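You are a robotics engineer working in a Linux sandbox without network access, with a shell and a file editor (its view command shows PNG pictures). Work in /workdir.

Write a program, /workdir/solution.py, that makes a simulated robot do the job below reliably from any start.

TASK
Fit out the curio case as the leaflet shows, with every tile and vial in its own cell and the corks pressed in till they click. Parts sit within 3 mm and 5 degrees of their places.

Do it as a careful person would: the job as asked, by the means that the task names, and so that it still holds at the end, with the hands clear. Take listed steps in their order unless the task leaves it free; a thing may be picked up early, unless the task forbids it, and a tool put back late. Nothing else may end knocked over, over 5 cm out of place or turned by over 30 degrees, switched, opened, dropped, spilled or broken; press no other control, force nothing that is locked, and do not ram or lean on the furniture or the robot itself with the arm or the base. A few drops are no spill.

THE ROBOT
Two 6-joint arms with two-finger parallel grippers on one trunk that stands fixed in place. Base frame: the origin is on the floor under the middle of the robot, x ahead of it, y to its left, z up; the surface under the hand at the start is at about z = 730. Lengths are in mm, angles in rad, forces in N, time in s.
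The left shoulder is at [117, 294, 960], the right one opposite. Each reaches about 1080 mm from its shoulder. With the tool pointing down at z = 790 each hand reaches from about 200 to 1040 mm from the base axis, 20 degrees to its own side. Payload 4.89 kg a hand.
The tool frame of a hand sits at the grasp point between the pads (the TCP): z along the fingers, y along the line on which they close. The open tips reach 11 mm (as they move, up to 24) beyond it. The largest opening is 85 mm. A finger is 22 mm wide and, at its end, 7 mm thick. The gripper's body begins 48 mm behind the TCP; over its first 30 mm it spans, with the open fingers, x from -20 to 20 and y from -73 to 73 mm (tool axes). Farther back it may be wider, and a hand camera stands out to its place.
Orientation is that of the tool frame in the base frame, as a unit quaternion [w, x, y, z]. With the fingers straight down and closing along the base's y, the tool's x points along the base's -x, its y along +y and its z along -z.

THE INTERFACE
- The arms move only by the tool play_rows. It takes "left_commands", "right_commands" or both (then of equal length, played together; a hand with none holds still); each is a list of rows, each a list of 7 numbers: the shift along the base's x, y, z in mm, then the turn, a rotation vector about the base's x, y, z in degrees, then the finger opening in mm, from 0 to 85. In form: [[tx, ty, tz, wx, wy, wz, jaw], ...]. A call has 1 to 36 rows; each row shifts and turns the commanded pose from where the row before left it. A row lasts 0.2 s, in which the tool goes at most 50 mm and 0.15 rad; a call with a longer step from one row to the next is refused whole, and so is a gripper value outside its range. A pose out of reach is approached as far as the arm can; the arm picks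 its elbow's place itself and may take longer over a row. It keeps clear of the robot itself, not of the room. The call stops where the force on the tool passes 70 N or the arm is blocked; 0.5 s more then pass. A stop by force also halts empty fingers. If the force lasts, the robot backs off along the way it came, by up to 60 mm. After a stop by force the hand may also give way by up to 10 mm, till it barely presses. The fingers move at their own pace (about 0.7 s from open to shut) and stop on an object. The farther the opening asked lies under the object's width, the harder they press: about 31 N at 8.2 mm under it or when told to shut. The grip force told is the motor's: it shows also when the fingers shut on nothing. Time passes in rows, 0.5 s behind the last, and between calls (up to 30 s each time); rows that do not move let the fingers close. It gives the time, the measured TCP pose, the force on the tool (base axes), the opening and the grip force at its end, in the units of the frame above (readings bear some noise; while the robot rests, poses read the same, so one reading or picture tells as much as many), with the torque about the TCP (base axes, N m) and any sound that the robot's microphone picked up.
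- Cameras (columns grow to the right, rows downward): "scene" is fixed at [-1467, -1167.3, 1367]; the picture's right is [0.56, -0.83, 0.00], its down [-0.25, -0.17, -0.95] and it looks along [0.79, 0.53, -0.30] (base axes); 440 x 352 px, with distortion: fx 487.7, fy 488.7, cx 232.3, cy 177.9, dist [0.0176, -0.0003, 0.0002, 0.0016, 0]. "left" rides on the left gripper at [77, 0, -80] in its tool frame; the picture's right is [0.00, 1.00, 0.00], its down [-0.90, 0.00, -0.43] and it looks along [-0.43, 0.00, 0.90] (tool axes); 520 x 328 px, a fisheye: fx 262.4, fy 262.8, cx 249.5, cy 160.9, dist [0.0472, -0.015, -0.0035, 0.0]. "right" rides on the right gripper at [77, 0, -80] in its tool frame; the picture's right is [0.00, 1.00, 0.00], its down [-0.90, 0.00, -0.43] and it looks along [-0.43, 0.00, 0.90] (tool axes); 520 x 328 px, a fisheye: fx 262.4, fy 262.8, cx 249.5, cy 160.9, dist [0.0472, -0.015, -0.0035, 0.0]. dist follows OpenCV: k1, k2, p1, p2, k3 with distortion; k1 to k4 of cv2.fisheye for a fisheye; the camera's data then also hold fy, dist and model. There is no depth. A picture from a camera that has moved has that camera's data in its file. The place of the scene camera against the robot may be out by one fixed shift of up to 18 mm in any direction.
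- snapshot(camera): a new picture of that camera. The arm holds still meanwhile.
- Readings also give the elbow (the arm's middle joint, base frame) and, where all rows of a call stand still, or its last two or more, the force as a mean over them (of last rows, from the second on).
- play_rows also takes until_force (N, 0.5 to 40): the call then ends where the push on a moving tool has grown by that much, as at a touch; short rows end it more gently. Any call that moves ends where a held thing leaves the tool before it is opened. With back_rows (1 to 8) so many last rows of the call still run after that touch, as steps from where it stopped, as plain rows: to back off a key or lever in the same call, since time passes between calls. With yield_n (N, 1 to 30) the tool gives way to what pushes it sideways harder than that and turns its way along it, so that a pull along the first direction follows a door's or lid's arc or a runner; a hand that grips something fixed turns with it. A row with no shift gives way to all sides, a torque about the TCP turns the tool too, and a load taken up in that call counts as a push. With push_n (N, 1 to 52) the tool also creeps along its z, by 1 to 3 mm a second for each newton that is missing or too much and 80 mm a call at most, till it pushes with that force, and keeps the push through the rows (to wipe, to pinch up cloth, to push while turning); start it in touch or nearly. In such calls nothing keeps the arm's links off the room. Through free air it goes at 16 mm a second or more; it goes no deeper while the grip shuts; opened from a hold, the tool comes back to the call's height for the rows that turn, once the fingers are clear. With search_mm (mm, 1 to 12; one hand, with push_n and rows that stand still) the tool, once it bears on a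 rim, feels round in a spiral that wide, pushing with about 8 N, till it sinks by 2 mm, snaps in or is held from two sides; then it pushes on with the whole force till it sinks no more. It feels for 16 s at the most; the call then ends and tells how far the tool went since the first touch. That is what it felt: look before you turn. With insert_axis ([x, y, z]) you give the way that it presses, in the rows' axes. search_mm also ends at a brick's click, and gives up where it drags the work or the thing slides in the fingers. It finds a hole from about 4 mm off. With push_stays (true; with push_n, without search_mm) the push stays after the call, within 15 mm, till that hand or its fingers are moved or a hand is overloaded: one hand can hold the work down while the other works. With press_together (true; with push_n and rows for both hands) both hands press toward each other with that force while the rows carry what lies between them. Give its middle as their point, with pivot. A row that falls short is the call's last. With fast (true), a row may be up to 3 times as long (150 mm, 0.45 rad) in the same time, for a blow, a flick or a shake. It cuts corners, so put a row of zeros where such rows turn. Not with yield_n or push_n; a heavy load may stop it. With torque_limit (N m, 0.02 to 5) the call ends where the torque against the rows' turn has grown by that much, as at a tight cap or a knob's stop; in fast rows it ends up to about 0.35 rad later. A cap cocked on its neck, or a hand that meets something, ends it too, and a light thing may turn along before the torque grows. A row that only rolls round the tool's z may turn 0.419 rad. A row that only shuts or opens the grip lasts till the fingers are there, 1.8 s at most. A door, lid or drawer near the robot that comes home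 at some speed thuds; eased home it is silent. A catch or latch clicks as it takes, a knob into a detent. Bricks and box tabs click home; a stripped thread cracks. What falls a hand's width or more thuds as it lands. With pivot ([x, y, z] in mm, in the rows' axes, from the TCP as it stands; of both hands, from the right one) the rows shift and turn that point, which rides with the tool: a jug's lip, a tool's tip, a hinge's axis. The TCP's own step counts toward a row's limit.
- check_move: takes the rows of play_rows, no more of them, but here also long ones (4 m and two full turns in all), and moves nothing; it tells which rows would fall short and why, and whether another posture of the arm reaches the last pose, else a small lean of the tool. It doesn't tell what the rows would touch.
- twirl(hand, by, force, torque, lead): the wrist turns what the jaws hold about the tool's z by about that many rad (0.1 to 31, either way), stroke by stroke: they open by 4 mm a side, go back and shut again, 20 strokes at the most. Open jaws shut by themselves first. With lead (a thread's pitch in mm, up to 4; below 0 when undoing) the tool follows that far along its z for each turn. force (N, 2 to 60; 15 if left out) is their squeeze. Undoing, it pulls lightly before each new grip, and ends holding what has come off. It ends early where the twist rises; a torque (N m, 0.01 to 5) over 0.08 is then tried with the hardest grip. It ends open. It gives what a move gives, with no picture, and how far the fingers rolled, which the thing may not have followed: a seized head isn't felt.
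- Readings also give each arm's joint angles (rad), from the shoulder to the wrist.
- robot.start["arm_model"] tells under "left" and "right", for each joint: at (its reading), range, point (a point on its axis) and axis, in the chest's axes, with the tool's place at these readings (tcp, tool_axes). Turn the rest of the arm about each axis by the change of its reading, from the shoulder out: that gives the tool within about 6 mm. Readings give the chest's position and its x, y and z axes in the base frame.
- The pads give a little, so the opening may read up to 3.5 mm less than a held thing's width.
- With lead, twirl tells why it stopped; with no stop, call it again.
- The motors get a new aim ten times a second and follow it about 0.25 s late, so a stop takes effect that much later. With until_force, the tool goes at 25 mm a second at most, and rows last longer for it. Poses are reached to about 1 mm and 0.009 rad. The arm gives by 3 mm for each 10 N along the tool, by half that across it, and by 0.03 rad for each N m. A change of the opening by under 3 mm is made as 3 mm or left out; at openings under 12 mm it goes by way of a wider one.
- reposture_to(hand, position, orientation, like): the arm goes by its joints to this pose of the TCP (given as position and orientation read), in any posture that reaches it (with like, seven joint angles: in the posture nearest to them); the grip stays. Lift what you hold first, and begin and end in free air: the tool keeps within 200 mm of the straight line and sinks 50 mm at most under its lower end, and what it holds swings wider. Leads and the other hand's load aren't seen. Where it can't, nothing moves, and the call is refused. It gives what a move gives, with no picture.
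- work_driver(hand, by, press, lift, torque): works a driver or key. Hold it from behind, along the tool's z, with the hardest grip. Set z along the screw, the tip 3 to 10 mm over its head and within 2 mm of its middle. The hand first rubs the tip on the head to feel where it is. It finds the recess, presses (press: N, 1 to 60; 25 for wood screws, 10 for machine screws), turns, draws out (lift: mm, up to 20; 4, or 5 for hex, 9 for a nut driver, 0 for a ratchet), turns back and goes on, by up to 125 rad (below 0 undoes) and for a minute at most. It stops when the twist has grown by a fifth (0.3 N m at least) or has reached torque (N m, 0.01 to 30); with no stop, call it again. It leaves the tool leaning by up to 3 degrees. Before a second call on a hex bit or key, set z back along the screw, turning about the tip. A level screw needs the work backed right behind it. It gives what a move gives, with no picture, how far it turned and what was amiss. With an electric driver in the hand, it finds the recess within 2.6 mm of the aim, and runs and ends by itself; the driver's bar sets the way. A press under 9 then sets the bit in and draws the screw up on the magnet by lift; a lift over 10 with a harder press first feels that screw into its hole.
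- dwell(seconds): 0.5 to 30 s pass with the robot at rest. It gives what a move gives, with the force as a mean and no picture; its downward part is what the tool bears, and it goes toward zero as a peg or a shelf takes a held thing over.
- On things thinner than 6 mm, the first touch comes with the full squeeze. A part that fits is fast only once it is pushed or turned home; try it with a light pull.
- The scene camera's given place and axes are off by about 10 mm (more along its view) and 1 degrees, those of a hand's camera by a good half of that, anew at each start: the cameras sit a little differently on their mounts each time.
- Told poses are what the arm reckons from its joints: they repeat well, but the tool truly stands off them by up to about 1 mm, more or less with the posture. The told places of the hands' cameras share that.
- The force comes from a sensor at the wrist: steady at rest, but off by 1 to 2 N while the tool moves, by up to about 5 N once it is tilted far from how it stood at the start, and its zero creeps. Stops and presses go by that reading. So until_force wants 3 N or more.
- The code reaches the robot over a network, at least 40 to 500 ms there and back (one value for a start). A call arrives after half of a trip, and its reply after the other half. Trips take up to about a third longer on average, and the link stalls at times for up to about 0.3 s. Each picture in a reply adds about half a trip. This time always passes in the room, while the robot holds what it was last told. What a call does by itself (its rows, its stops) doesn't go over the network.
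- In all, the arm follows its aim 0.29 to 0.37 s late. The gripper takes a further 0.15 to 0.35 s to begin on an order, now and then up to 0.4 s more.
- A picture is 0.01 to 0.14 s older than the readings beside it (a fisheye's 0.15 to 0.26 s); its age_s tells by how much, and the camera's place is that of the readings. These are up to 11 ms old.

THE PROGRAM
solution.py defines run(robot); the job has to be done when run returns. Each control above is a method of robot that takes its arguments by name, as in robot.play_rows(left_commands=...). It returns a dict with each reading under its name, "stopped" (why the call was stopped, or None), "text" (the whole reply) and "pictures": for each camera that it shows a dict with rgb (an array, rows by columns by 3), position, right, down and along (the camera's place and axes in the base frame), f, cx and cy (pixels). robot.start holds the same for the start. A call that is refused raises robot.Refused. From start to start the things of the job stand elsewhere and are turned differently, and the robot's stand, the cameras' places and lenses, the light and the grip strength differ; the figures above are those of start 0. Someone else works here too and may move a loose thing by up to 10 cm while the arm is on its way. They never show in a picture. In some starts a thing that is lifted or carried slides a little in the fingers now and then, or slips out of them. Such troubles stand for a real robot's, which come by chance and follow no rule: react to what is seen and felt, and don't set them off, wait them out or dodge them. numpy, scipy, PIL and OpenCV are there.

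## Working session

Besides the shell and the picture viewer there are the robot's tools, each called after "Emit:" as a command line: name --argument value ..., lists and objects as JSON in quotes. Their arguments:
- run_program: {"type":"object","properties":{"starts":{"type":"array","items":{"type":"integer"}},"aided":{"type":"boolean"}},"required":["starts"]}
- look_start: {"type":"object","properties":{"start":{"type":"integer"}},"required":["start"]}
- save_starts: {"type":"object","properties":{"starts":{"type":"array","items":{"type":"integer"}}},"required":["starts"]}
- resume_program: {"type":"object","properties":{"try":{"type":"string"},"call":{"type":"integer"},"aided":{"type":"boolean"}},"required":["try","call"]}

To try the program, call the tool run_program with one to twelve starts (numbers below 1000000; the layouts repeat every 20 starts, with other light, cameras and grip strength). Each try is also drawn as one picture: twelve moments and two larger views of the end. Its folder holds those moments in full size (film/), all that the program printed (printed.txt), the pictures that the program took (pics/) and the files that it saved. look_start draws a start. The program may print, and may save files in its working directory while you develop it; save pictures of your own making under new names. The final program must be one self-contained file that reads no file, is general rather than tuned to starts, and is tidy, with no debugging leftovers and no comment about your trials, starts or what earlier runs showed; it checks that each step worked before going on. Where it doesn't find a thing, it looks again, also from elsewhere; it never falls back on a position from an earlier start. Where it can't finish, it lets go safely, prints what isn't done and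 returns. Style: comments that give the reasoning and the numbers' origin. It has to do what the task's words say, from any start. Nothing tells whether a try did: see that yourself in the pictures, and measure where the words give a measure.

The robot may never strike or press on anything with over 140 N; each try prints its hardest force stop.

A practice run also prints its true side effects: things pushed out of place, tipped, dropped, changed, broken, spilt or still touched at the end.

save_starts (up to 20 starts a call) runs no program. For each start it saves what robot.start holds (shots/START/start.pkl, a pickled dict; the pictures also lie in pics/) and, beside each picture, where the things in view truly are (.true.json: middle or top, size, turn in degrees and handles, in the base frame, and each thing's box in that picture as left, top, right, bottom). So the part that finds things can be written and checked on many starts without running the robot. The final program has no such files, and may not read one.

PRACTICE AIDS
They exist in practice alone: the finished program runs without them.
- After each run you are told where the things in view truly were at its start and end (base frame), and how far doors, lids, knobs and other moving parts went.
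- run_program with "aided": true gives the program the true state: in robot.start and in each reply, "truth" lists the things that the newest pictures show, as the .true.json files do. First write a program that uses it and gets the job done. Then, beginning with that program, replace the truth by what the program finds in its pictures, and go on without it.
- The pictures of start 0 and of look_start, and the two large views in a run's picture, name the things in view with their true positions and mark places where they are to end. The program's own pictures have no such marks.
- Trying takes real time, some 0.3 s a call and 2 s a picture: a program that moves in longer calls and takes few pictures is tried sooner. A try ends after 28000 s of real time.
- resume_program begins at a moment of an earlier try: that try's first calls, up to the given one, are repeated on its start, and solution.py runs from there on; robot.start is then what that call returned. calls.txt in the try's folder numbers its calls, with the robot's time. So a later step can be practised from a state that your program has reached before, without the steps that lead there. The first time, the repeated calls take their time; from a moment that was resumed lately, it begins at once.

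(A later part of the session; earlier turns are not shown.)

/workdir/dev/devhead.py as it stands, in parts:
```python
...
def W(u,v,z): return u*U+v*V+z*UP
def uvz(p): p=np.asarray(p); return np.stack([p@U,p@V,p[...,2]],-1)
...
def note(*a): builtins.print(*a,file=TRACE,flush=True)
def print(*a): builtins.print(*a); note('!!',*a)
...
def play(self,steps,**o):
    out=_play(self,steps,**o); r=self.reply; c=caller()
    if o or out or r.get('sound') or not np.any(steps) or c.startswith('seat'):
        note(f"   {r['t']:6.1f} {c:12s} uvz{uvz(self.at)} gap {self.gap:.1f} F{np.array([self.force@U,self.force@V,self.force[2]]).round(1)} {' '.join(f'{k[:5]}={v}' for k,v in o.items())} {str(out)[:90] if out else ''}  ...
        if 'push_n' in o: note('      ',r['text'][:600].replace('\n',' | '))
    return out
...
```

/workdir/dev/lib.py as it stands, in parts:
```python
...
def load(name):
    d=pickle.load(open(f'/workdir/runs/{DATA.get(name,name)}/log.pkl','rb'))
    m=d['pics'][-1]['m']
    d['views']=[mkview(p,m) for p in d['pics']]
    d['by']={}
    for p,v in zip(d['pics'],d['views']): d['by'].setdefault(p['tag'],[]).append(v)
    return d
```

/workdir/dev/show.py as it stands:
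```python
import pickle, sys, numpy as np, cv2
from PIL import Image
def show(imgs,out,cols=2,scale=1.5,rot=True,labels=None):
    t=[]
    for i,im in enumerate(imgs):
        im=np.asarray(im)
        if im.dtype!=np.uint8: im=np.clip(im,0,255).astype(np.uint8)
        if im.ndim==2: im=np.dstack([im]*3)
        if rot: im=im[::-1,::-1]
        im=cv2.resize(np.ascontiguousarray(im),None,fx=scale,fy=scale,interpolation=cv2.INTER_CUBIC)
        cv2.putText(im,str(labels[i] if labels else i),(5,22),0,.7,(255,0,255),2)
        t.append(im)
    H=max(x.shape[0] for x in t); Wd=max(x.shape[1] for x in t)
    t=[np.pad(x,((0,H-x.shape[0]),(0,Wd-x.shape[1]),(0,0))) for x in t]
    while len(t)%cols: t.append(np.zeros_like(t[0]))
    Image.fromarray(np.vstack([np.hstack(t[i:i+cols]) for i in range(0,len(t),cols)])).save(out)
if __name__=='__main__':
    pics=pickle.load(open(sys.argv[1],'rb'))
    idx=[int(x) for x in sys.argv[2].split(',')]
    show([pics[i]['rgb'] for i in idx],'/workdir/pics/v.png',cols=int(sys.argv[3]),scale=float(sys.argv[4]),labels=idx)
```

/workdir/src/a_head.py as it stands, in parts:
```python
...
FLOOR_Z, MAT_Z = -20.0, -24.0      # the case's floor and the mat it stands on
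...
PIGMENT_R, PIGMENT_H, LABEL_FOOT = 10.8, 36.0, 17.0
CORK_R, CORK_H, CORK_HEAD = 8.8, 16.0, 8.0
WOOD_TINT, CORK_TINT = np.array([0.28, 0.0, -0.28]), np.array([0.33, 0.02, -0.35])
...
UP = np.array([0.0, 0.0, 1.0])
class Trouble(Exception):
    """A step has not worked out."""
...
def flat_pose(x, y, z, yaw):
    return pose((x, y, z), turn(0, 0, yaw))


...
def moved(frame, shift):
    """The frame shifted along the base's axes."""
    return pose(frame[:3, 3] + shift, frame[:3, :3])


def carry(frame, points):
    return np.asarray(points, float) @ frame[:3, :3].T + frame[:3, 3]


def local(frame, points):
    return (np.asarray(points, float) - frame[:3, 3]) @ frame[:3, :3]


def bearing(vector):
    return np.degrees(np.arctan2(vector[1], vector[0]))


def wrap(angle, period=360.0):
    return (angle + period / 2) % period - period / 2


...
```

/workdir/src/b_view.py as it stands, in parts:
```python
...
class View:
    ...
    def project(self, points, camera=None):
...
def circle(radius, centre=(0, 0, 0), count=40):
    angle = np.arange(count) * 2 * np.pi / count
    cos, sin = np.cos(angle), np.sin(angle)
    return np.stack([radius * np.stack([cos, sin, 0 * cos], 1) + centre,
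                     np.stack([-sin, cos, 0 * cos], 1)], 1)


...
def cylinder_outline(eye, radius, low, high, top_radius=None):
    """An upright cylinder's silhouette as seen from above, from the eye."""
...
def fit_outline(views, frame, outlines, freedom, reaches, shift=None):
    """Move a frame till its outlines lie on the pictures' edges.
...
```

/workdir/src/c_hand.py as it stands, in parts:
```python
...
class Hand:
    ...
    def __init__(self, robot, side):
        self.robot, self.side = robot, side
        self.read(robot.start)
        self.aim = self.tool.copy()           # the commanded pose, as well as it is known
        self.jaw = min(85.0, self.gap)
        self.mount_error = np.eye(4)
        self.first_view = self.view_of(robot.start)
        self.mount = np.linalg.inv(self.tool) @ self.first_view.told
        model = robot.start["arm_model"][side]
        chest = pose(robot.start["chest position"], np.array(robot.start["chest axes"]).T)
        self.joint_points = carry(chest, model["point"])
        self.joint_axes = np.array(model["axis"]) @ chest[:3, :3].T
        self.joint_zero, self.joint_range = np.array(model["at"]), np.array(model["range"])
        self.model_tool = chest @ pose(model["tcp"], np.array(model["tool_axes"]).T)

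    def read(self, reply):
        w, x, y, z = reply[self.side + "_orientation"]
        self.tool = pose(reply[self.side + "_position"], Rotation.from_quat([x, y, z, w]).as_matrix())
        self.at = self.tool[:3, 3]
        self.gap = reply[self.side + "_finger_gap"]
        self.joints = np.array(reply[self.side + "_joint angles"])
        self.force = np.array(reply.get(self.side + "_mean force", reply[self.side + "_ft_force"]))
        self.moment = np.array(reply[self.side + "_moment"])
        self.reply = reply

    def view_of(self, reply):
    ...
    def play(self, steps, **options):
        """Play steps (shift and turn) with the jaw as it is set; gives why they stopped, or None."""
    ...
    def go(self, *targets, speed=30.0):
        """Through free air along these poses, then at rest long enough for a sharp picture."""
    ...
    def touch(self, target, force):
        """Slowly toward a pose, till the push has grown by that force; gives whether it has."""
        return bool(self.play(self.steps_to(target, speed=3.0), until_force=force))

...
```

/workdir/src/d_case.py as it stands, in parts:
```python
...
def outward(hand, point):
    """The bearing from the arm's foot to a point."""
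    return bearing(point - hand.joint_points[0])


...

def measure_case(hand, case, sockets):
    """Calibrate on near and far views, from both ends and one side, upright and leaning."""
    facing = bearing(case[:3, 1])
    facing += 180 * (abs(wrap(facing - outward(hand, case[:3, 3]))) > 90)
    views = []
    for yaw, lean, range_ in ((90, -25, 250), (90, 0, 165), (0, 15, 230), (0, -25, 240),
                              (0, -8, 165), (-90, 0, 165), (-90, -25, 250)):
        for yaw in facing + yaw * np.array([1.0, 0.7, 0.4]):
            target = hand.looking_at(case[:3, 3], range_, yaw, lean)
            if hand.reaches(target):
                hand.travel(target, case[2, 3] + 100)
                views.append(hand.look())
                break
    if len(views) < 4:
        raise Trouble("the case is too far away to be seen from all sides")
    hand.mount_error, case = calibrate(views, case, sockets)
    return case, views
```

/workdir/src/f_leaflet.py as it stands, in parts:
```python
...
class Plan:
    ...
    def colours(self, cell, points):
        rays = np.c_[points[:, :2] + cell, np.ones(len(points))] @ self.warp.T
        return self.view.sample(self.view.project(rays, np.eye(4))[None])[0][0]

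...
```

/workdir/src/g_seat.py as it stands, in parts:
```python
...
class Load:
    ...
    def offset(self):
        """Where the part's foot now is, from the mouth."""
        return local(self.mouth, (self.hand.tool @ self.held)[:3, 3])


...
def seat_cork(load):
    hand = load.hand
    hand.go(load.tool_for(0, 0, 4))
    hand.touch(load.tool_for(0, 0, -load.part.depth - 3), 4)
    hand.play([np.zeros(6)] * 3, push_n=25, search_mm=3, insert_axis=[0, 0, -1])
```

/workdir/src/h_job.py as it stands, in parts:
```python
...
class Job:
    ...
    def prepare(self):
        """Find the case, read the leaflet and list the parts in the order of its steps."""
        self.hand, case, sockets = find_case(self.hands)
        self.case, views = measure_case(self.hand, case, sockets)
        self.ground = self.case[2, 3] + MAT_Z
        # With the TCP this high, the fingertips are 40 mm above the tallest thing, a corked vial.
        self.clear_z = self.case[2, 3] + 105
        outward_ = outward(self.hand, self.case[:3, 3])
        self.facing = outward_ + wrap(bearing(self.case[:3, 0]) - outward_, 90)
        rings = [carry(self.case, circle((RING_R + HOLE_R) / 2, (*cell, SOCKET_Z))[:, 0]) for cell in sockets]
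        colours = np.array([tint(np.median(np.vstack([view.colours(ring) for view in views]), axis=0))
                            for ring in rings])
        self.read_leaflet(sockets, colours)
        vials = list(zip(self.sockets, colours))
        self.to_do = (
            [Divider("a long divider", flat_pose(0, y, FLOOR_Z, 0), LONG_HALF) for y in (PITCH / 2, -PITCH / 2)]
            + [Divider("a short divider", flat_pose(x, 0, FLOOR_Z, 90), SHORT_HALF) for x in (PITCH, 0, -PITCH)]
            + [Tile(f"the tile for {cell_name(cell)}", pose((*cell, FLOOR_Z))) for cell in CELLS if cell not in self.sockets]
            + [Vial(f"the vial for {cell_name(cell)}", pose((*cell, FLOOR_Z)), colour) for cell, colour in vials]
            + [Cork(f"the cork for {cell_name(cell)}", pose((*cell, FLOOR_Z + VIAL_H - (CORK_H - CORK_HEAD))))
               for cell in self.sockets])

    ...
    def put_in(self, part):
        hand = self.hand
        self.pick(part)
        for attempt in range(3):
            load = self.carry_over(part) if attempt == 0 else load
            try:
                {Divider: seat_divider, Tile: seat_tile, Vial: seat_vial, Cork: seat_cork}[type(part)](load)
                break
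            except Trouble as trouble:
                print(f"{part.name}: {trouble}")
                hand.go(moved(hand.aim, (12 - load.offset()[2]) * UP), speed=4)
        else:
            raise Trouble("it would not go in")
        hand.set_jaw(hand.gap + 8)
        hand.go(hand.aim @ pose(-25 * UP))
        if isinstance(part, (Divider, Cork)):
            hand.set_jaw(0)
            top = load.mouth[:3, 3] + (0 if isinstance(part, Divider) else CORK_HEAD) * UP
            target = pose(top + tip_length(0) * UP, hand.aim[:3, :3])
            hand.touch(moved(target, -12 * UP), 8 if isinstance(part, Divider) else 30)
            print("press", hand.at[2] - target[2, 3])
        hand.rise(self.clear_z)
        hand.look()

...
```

View /workdir/runs/015_start1/film.png

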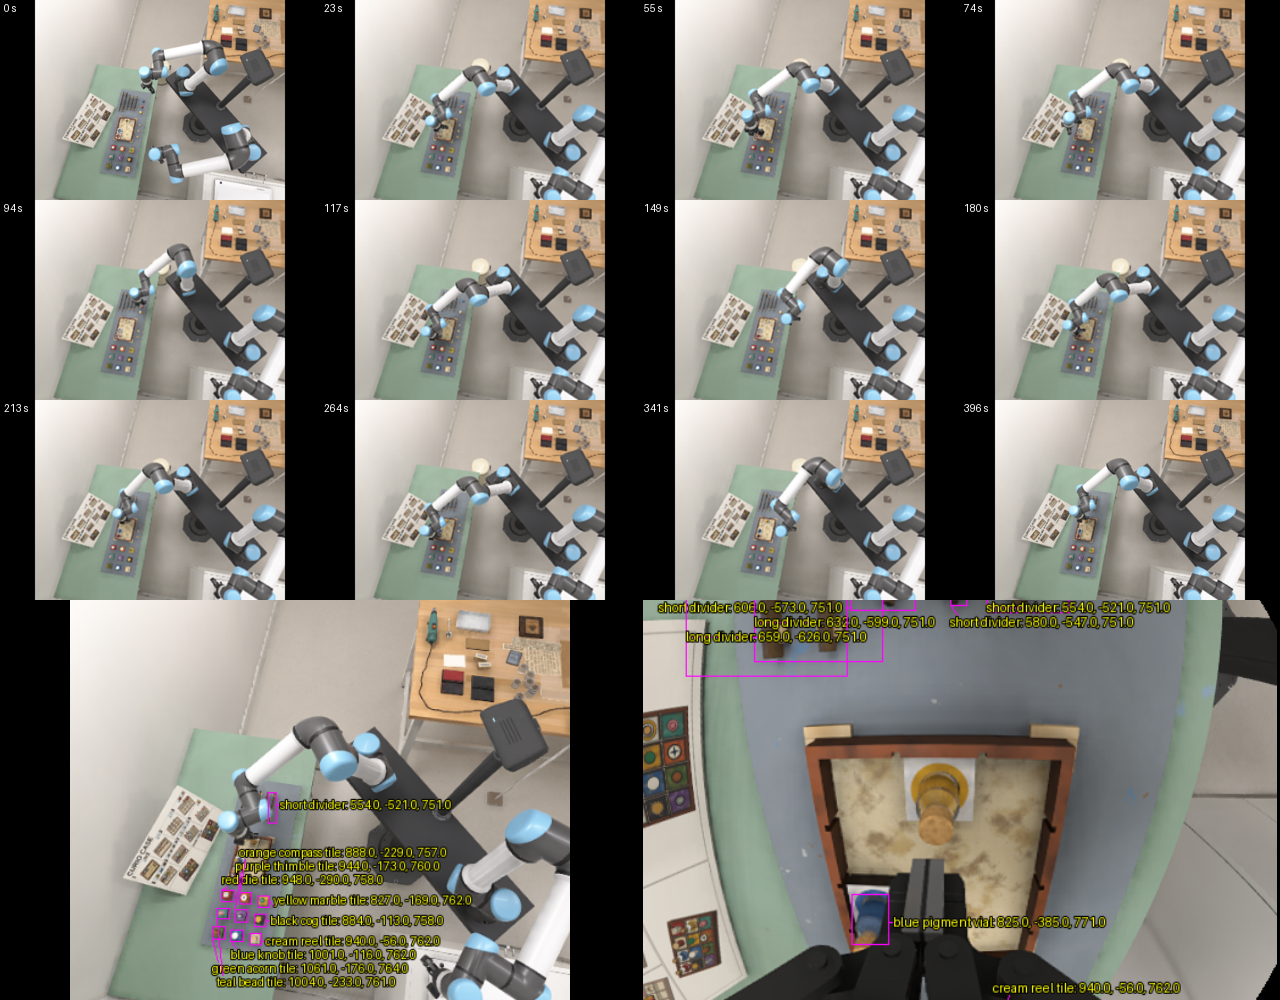

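```bash
cd /workdir; tail -12 runs/015_start1/calls.txt | cut -c1-400; cd dev; python3 show.py ../runs/015_start1/log.pkl 26,27,39,40,43,44 2 1.5; python3 -c "
import pickle
s=pickle.load(open('/workdir/shots/1/start.pkl','rb')); print(s.keys()); print(s['arm_model']['right']['point'][:2])"
```

```text
156 358.6 s play_rows
157 360.3 s play_rows
158 360.6 s snapshot
159 362.4 s play_rows
160 364.5 s play_rows
161 382.1 s play_rows
162 385.4 s play_rows
163 387.0 s play_rows
164 389.8 s play_rows
165 393.1 s play_rows
166 394.9 s play_rows
167 395.2 s snapshot
dict_keys(['stopped', 'text', 't', 'left_position', 'left_orientation', 'left_ft_force', 'left_moment', 'left_finger_gap', 'left_gripper_force', 'left_joint angles', 'left_elbow', 'right_position', 'right_orientation', 'right_ft_force', 'right_moment', 'right_finger_gap', 'right_gripper_force', 'right_joint angles', 'right_elbow', 'chest position', 'chest axes', 'pictures', 'arm_model'])
[[60.0, -420.0, 0.0], [125.5, -298.5, 0.0]]Traceback (most recent call last):
  File "/workdir/dev/show.py", line 20, in <module>
    show([pics[i]['rgb'] for i in idx],'/workdir/pics/v.png',cols=int(sys.argv[3]),scale=float(sys.argv[4]),labels=idx)
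          ~~~~^^^
KeyError: 26
```

View /workdir/pics/v.png

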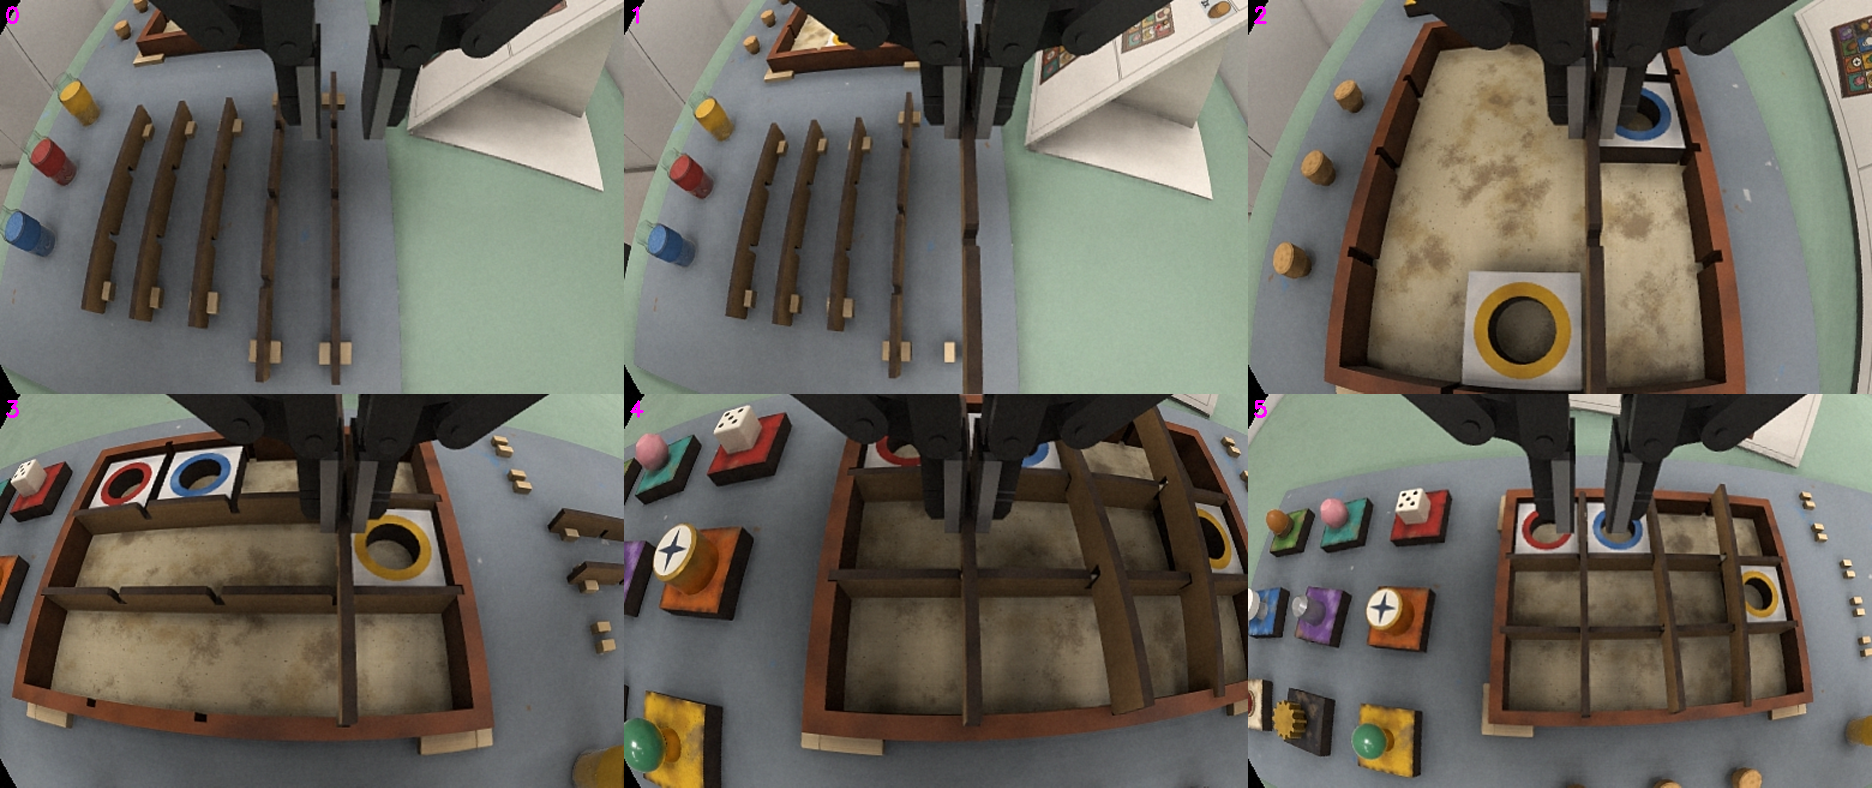

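```bash
cd /workdir/dev; sed -i "s/pics=pickle.load(open(sys.argv\[1\],'rb'))/pics=pickle.load(open(f'\/workdir\/runs\/{sys.argv[1]}\/log.pkl','rb'))['pics']/" show.py; python3 show.py 015_start1 26,27,39,40,43,44 2 1.5
```

```text
(no output)
```

View /workdir/pics/v.png

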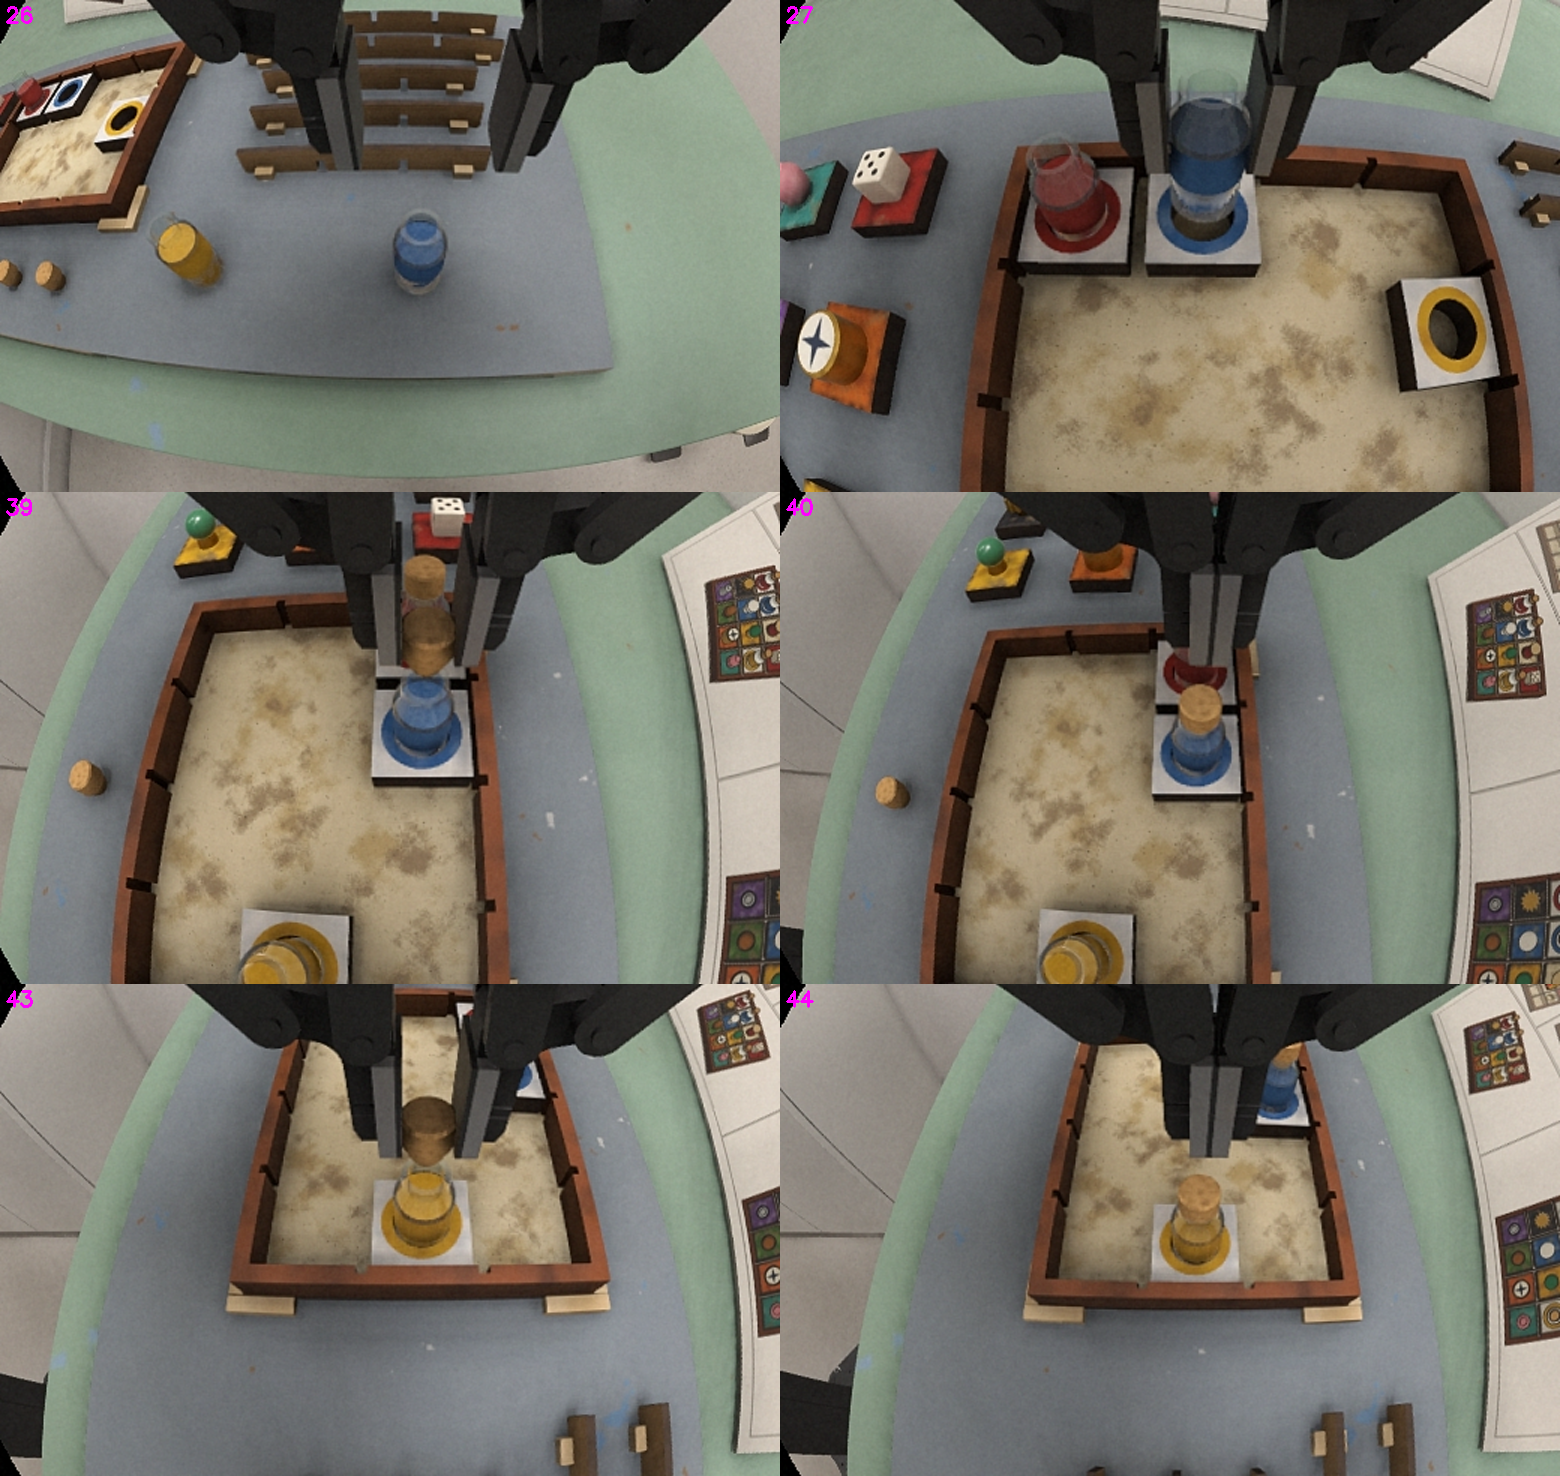

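```bash
cd /workdir; cat > solution.py <<'EOF'
def run(robot):
    def show(tag,r):
        print(tag,r['right_position'],r['right_ft_force'],r['right_finger_gap'],{k:v for k,v in r.items() if not k.startswith(('left','right','chest','text','pictures','arm_model'))})
        print('    ',[l for l in r['text'].split('\n') if not l.startswith(('left','right_','chest','t:'))])
    show('start',robot.start)
    for i in range(4): show('a',robot.play_rows(right_commands=[[0,0,-2,0,0,0,0]]+[[0]*7]*2))
    for i in range(14): show('b',robot.play_rows(right_commands=[[0,0,-1.05,0,0,0,0]]+[[0]*7]*2))
    for i in range(3): show('up',robot.play_rows(right_commands=[[0,0,4,0,0,0,0]]+[[0]*7]*2))
    for i in range(8): show('up',robot.play_rows(right_commands=[[0,0,1.05,0,0,0,0]]+[[0]*7]*2))
EOF
```

```text
(no output)
```

Emit:
resume_program --try "015_start1" --call 159

```text
start 1: the program ran to its end; ended at 410 s after 29 calls; force stops 0; side effects: cur cork is still touched; picture: runs/016_start1/film.png
truly, at the start (base frame, mm): short divider middle [554.0, -521.0, 751.0], turned -135.0 degrees; short divider middle [580.0, -547.0, 751.0], turned -135.0 degrees; short divider middle [606.0, -573.0, 751.0], turned -135.0 degrees; long divider middle [632.0, -599.0, 751.0], turned -135.0 degrees; long divider middle [659.0, -626.0, 751.0], turned -135.0 degrees; cream reel tile middle [940.0, -56.0, 762.0], turned -128.0 degrees; red die tile middle [948.0, -290.0, 758.0], turned -133.0 degrees; black cog tile middle [884.0, -113.0, 758.0], turned -138.0 degrees; blue knob tile middle [1001.0, -116.0, 762.0], turned -130.0 degrees; yellow marble tile middle [827.0, -169.0, 762.0], turned -135.0 degrees; purple thimble tile middle [944.0,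 -173.0, 760.0], turned -140.0 degrees; green acorn tile middle [1061.0, -176.0, 764.0], turned -132.0 degrees; orange compass tile middle [888.0, -229.0, 757.0], turned -137.0 degrees; teal bead tile middle [1004.0, -233.0, 761.0], turned -129.0 degrees; red pigment vial middle [523.0, -452.0, 767.0], turned -135.0 degrees; blue pigment vial middle [481.0, -495.0, 767.0], turned -135.0 degrees
truly, at the end (base frame, mm): short divider middle [554.0, -521.0, 751.0], turned -135.0 degrees; short divider middle [580.0, -547.0, 751.0], turned -135.0 degrees; short divider middle [606.0, -573.0, 751.0], turned -135.0 degrees; long divider middle [632.0, -599.0, 751.0], turned -135.0 degrees; long divider middle [659.0, -626.0, 751.0], turned -135.0 degrees; cream reel tile middle [940.0, -56.0, 762.0], turned -128.0 degrees; red die tile middle [948.0, -290.0, 758.0], turned -133.0 degrees; black cog tile middle [884.0, -113.0, 758.0], turned -138.0 degrees; blue knob tile middle [1001.0, -116.0, 762.0], turned -130.0 degrees; yellow marble tile middle [827.0, -169.0, 762.0], turned -135.0 degrees; purple thimble tile middle [944.0, -173.0, 760.0], turned -140.0 degrees; green acorn tile middle [1061.0, -176.0, 764.0], turned -132.0 degrees; orange compass tile middle [888.0, -229.0, 757.0], turned -137.0 degrees; teal bead tile middle [1004.0, -233.0, 761.0], turned -129.0 degrees; red pigment vial middle [860.0, -350.0, 771.0], turned -131.0 degrees; blue pigment vial middle [825.0, -385.0, 771.0], turned -131.0 degrees
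turn about the tool's z of: [4.014, -1.92]"]
b [718.8, -420.6, 822.7] [-0.2, 0.5, 17.1] 16.9 {'stopped': None, 't': 385.1}
     ["right joints allow a turn about the tool's z of: [4.014, -1.92]"]
b [719.2, -420.7, 822.6] [-0.6, 0.7, 19.3] 16.9 {'stopped': None, 't': 386.8}
     ["right joints allow a turn about the tool's z of: [4.014, -1.92]"]
b [719.3, -421.1, 822.6] [-0.8, 1.0, 21.0] 16.9 {'stopped': None, 't': 388.4}
     ["right joints allow a turn about the tool's z of: [4.014, -1.92]"]
b [719.3, -420.9, 821.9] [-1.2, 1.1, 21.2] 16.9 {'stopped': None, 't': 390.0, 'heard': 'snap'}
     ["right joints allow a turn about the tool's z of: [4.014, -1.92]", 'heard: snap']
b [719.4, -420.9, 821.9] [-1.6, 0.9, 22.9] 16.9 {'stopped': None, 't': 391.6}
     ["right joints allow a turn about the tool's z of: [4.014, -1.92]"]
up [719.1, -421.0, 822.0] [-0.3, 0.9, 15.1] 16.9 {'stopped': None, 't': 393.2}
     ["right joints allow a turn about the tool's z of: [4.014, -1.92]"]
up [718.9, -420.7, 822.1] [0.3, -0.4, 6.7] 16.9 {'stopped': None, 't': 394.9}
     ["right joints allow a turn about the tool's z of: [4.014, -1.92]"]
up [718.2, -420.5, 822.4] [0.2, 0.1, -0.1] 16.9 {'stopped': None, 't': 396.5}
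     ["right joints allow a turn about the tool's z of: [4.014, -1.92]"]
up [718.2, -420.4, 823.7] [0.1, 0.4, -0.4] 16.9 {'stopped': None, 't': 398.1}
     ["right joints allow a turn about the tool's z of: [4.014, -1.92]"]
up [718.1, -420.5, 824.5] [0.0, 0.0, -0.8] 16.9 {'stopped': None, 't': 399.8}
     ["right joints allow a turn about the tool's z of: [4.014, -1.92]"]
up [718.2, -420.7, 825.5] [0.4, -0.2, -0.8] 16.9 {'stopped': None, 't': 401.4}
     ["right joints allow a turn about the tool's z of: [4.014, -1.92]"]
up [718.3, -420.5, 826.7] [-0.2, 0.0, -0.6] 16.9 {'stopped': None, 't': 403.0}
     ["right joints allow a turn about the tool's z of: [4.014, -1.92]"]
up [718.4, -420.5, 828.1] [0.2, -0.2, -0.4] 16.9 {'stopped': None, 't': 404.6}
     ["right joints allow a turn about the tool's z of: [4.014, -1.92]"]
up [718.4, -420.4, 829.0] [0.0, -0.1, -0.3] 16.9 {'stopped': None, 't': 406.2}
     ["right joints allow a turn about the tool's z of: [4.014, -1.92]"]
up [718.2, -420.5, 830.4] [-0.2, 0.1, -0.5] 16.9 {'stopped': None, 't': 407.9}
     ["right joints allow a turn about the tool's z of: [4.014, -1.92]"]
up [718.2, -420.7, 831.4] [-0.6, 0.3, -0.4] 16.9 {'stopped': None, 't': 409.5}
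     ["right joints allow a turn about the tool's z of: [4.014, -1.92]"]
```

```bash
cd /workdir; grep -v 'joints allow' runs/016_start1/printed.txt | cut -c1-120 | head -22; sed -i "s/r.get('sound')/r.get('heard')/g" dev/devhead.py; cat > dev/t6.py <<'EOF'
from lib import *
# cork and vial heights from several views
import itertools
for s in (1,2,3,4,8):
    d=load(s); g=d['case'][2,3]+MAT_Z
    views=[v for v in d['views'] if v.eye[2]<g+330]
    res=[]
    for u in (229.7,285.2,340.6):
        F=flat_pose(*W(u,678.4,g),0)
        vs=[v for v in views if v.colours(carry(F,circle(12,(0,0,10))[:,0])).shape[0]==40 and v.eye[2]-g<300]
        def outl(view,fr):
            return [(circle(CORK_R,(0,0,CORK_H))[np.abs(wrap(bearing(circle(1)[:,0].T)-bearing(local(fr,view.eye))))>80],lambda rgb:rgb[...,0]-rgb[...,2])]
        def full(view,fr):
            o=cylinder_outline(local(fr,view.eye),CORK_R,CORK_H-10,CORK_H); 
            return [(o[o[:,0,2]>CORK_H-9.9],lambda rgb:rgb[...,0]-rgb[...,2])]
        f,sh=fit_outline(vs,F,full,(5,5,5,0,0,0),(3,2,1.5))
        res.append(f"{len(vs)} {uvz(f[:3,3])-(0,0,g)} {sh:.2f}")
    print(s,*res)
d=load('015_start1')
ims=[]
for i,u in ((34,341),(38,231),(42,286)):
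    v=d['views'][i]
    for uu in (229.7,285.2,340.6):
        p=v.project(W(uu,678.4,749)).astype(int)
        if 20<p[0]<500 and 20<p[1]<308: ims.append(v.rgb[p[1]-20:p[1]+20,p[0]-20:p[0]+20])
v=d['views'][35]
for i in (35,39,36,40):
    v=d['views'][i]
    for c in d['sockets']:
        p=v.project(carry(d['case'],(*c,32))).astype(int)
        if 30<p[0]<490 and 30<p[1]<298: ims.append(cv2.resize(v.rgb[p[1]-30:p[1]+30,p[0]-30:p[0]+30],(40,40)))
show(ims,'/workdir/pics/v.png',cols=6,scale=7)
EOF
cd dev; python3 t6.py
```

```text
start [717.5, -420.7, 834.0] [0.0, -0.6, 0.2] 16.9 {'stopped': None, 't': 362.4}
a [717.7, -420.9, 832.0] [-0.1, -0.4, 0.1] 16.9 {'stopped': None, 't': 364.0}
a [717.4, -421.0, 830.3] [-0.5, -0.5, 0.5] 16.9 {'stopped': None, 't': 365.6}
a [717.6, -420.9, 828.2] [-1.0, 0.0, 0.4] 16.9 {'stopped': None, 't': 367.3}
a [717.7, -420.8, 826.2] [-0.6, 0.1, 0.1] 16.9 {'stopped': None, 't': 368.9}
b [717.8, -420.6, 825.2] [-0.6, 0.3, 0.5] 16.9 {'stopped': None, 't': 370.5}
b [717.6, -420.8, 824.1] [-0.5, 0.5, 0.1] 16.9 {'stopped': None, 't': 372.1}
b [717.7, -420.8, 823.4] [-0.1, 0.5, 2.1] 16.9 {'stopped': None, 't': 373.8}
b [717.9, -420.8, 823.3] [-0.4, 0.2, 4.7] 16.9 {'stopped': None, 't': 375.4}
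b [718.2, -420.8, 823.2] [-0.7, 0.5, 7.0] 16.9 {'stopped': None, 't': 377.0}
b [718.6, -420.7, 823.1] [-0.9, 0.6, 8.6] 16.9 {'stopped': None, 't': 378.6}
b [718.6, -420.4, 823.1] [-0.6, -0.2, 11.0] 16.9 {'stopped': None, 't': 380.3}
b [718.6, -420.4, 823.1] [-0.4, 0.2, 11.0] 16.9 {'stopped': None, 't': 381.9}
b [718.9, -420.3, 822.7] [-1.0, 0.2, 14.7] 16.9 {'stopped': None, 't': 383.5}
b [718.8, -420.6, 822.7] [-0.2, 0.5, 17.1] 16.9 {'stopped': None, 't': 385.1}
b [719.2, -420.7, 822.6] [-0.6, 0.7, 19.3] 16.9 {'stopped': None, 't': 386.8}
b [719.3, -421.1, 822.6] [-0.8, 1.0, 21.0] 16.9 {'stopped': None, 't': 388.4}
b [719.3, -420.9, 821.9] [-1.2, 1.1, 21.2] 16.9 {'stopped': None, 't': 390.0, 'heard': 'snap'}
b [719.4, -420.9, 821.9] [-1.6, 0.9, 22.9] 16.9 {'stopped': None, 't': 391.6}
up [719.1, -421.0, 822.0] [-0.3, 0.9, 15.1] 16.9 {'stopped': None, 't': 393.2}
up [718.9, -420.7, 822.1] [0.3, -0.4, 6.7] 16.9 {'stopped': None, 't': 394.9}
up [718.2, -420.5, 822.4] [0.2, 0.1, -0.1] 16.9 {'stopped': None, 't': 396.5}
1 6 [230.97 677.77   1.88] 0.91 8 [286.07 678.03   1.84] 0.81 6 [341.04 677.85   1.26] 0.86
2 6 [230.5  677.11   1.71] 0.96 8 [285.69 677.08   1.65] 0.94 7 [340.63 677.14   1.58] 0.77
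3 5 [231.26 678.44   2.36] 0.84 8 [286.02 678.17   1.18] 0.85 4 [341.14 678.49   1.22] 0.95
4 5 [230.41 678.26   1.64] 0.95 8 [285.44 678.07   1.22] 0.96 5 [340.24 678.14   1.12] 0.93
8 6 [229.61 677.61   1.88] 0.92 8 [284.53 677.61   1.74] 0.91 6 [339.32 677.35   1.61] 0.88
```

View /workdir/pics/v.png

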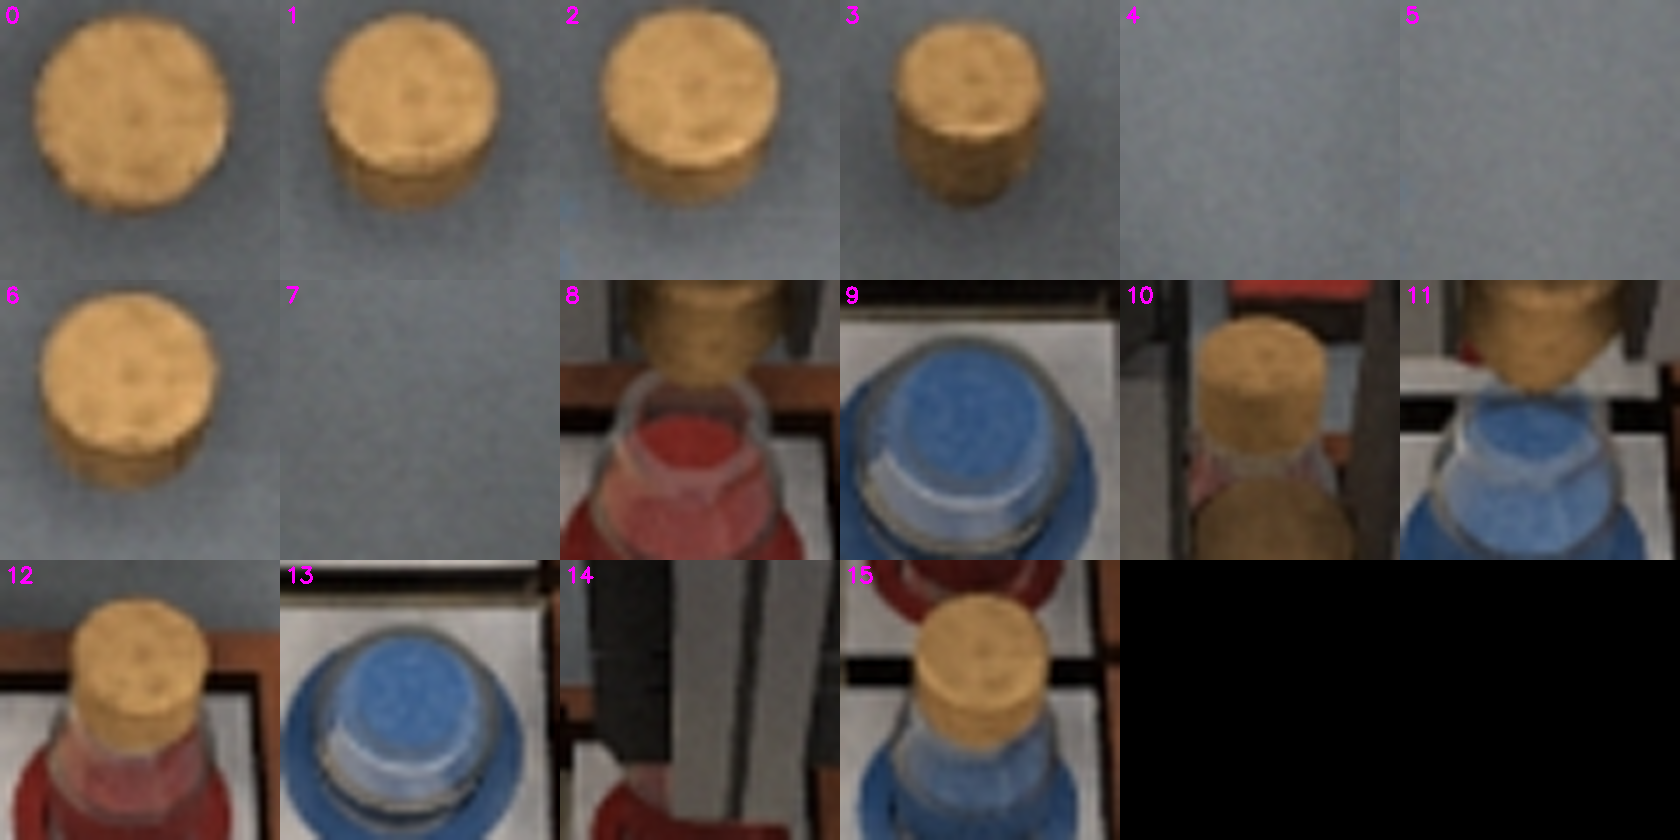

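```bash
cd /workdir; cat > solution.py <<'EOF'
def run(robot):
    def show(tag,r):
        print(tag,r['right_position'],r['right_ft_force'],r['right_finger_gap'],r['t'],r.get('heard'),r['stopped'])
    show('start',robot.start)
    show('a',robot.play_rows(right_commands=[[0.5,-0.5,-3,0,0,0,0]]*8,until_force=4))
    show('b',robot.play_rows(right_commands=[[0]*7]*10,push_n=15))
    show('b',robot.play_rows(right_commands=[[0]*7]*10,push_n=20))
    show('b',robot.play_rows(right_commands=[[0]*7]*10,push_n=25))
    show('b',robot.play_rows(right_commands=[[0]*7]*10,push_n=30))
    show('b',robot.play_rows(right_commands=[[0]*7]*10,push_n=35))
    show('rest',robot.play_rows(right_commands=[[0]*7]*3))
    show('up',robot.play_rows(right_commands=[[0,0,5,0,0,0,0]]*4))
    show('a',robot.play_rows(right_commands=[[0,0,-3,0,0,0,0]]*10,until_force=4))
    show('up',robot.play_rows(right_commands=[[0,0,5,0,0,0,0]]*4))
EOF
```

```text
(no output)
```

Emit:
resume_program --try "015_start1" --call 164

```text
start 1: the program ran to its end; ended at 414 s after 10 calls; force stops 0; side effects: none; picture: runs/017_start1/film.png
truly, at the start (base frame, mm): short divider middle [554.0, -521.0, 751.0], turned -135.0 degrees; short divider middle [580.0, -547.0, 751.0], turned -135.0 degrees; short divider middle [606.0, -573.0, 751.0], turned -135.0 degrees; long divider middle [632.0, -599.0, 751.0], turned -135.0 degrees; long divider middle [659.0, -626.0, 751.0], turned -135.0 degrees; cream reel tile middle [940.0, -56.0, 762.0], turned -128.0 degrees; red die tile middle [948.0, -290.0, 758.0], turned -133.0 degrees; black cog tile middle [884.0, -113.0, 758.0], turned -138.0 degrees; blue knob tile middle [1001.0, -116.0, 762.0], turned -130.0 degrees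; yellow marble tile middle [827.0, -169.0, 762.0], turned -135.0 degrees; purple thimble tile middle [944.0, -173.0, 760.0], turned -140.0 degrees; green acorn tile middle [1061.0, -176.0, 764.0], turned -132.0 degrees; orange compass tile middle [888.0, -229.0, 757.0], turned -137.0 degrees; teal bead tile middle [1004.0, -233.0, 761.0], turned -129.0 degrees; red pigment vial middle [523.0, -452.0, 767.0], turned -135.0 degrees; blue pigment vial middle [481.0, -495.0, 767.0], turned -135.0 degrees
truly, at the end (base frame, mm): short divider middle [554.0, -521.0, 751.0], turned -135.0 degrees; short divider middle [580.0, -547.0, 751.0], turned -135.0 degrees; short divider middle [606.0, -573.0, 751.0], turned -135.0 degrees; long divider middle [632.0, -599.0, 751.0], turned -135.0 degrees; long divider middle [659.0, -626.0, 751.0], turned -135.0 degrees; cream reel tile middle [941.0, -56.0, 762.0], turned -128.0 degrees; red die tile middle [948.0, -290.0, 758.0], turned -133.0 degrees; black cog tile middle [884.0, -113.0, 758.0], turned -138.0 degrees; blue knob tile middle [1001.0, -116.0, 762.0], turned -130.0 degrees; yellow marble tile middle [827.0, -169.0, 762.0], turned -135.0 degrees; purple thimble tile middle [944.0, -173.0, 760.0], turned -140.0 degrees; green acorn tile middle [1061.0, -176.0, 764.0], turned -132.0 degrees; orange compass tile middle [888.0, -229.0, 757.0], turned -137.0 degrees; teal bead tile middle [1004.0, -233.0, 761.0], turned -129.0 degrees; red pigment vial middle [860.0, -350.0, 771.0], turned -131.0 degrees; blue pigment vial middle [825.0, -385.0, 771.0], turned -131.0 degrees
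start [718.1, -423.6, 844.5] [0.2, -0.1, -0.5] 0.0 389.8 None None
a [720.4, -426.1, 833.3] [-0.6, -0.2, 0.9] 0.0 391.9 None stopped in row 6 (right hand): the force on the tool changed by as much as was asked; the commanded pose now lies on the row's line, as far along as the tool got
b [721.6, -426.8, 831.5] [0.2, -0.6, 14.3] 0.0 394.9 None None
b [721.8, -426.1, 830.4] [-0.6, -0.2, 20.1] 0.0 398.0 snap None
b [722.3, -426.6, 830.3] [-1.0, -0.2, 24.7] 0.0 401.0 None None
b [722.4, -426.4, 830.2] [-1.3, -0.7, 29.0] 0.0 404.0 None None
b [722.8, -426.6, 830.0] [-1.9, -0.6, 35.3] 0.0 407.0 None None
rest [722.8, -426.6, 830.0] [-2.1, -0.5, 34.8] 0.0 408.7 None None
up [720.7, -425.8, 833.5] [-0.2, -0.2, -0.6] 0.0 410.5 None None
a [721.2, -426.0, 832.0] [-0.6, 0.1, 1.2] 0.0 411.9 None stopped in row 3 (right hand): the force on the tool changed by as much as was asked; the commanded pose now lies on the row's line, as far along as the tool got
up [720.7, -426.0, 851.8] [-0.5, -0.3, -1.0] 0.0 413.7 None None
```

```bash
cd /workdir; python3 - <<'EOF'
def sub(f,a,b):
    s=open(f).read(); assert a in s,(f,a); open(f,'w').write(s.replace(a,b))
sub('src/a_head.py','CORK_R, CORK_H, CORK_HEAD = 8.8, 16.0, 8.0','CORK_R, CORK_H, CORK_HEAD = 8.7, 18.0, 10.0')
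sub('src/h_job.py','''        outward_ = outward(self.hand, self.case[:3, 3])
        self.facing = outward_ + wrap(bearing(self.case[:3, 0]) - outward_, 90)
''','''        self.facing = facing(self.hand, self.case)
''')
sub('src/d_case.py','''def measure_case(hand, case, sockets):''','''def facing(hand, case):
    """The bearing across the case that leads away from the arm."""
    away = outward(hand, case[:3, 3])
    return away + wrap(bearing(case[:3, 1]) - away, 180)


def measure_case(hand, case, sockets):''')
sub('src/d_case.py','''    facing = bearing(case[:3, 1])
    facing += 180 * (abs(wrap(facing - outward(hand, case[:3, 3]))) > 90)
''','')
sub('src/d_case.py','for yaw in facing + yaw','for yaw in facing(hand, case) + yaw')
sub('src/c_hand.py','''        self.robot, self.side = robot, side
''','''        self.robot, self.side, self.heard = robot, side, ""
''')
sub('src/c_hand.py','''        self.reply = reply
''','''        self.heard += reply.get("heard") or ""
        self.reply = reply
''')
sub('src/g_seat.py','''    hand.play([np.zeros(6)] * 3, push_n=25, search_mm=3, insert_axis=[0, 0, -1])
''','''    if load.offset()[2] > -4:
        hand.play([np.zeros(6)] * 3, push_n=10, search_mm=3, insert_axis=[0, 0, -1])
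    if load.offset()[2] > -4:
        raise Trouble("it did not go into the vial")
''')
sub('src/h_job.py','''            hand.touch(moved(target, -12 * UP), 8 if isinstance(part, Divider) else 30)
''','''            hand.go(moved(target, 8 * UP))
            hand.touch(moved(target, -12 * UP), 8 if isinstance(part, Divider) else 4)
            if isinstance(part, Cork):
                hand.play([np.zeros(6)] * 10, push_n=30)
''')
sub('src/h_job.py','''            print("press", hand.at[2] - target[2, 3])''','''            note("press", round(hand.at[2] - target[2, 3], 1))''')
EOF
dev/mk.sh dev/x0.py
```

```text
(no output)
```

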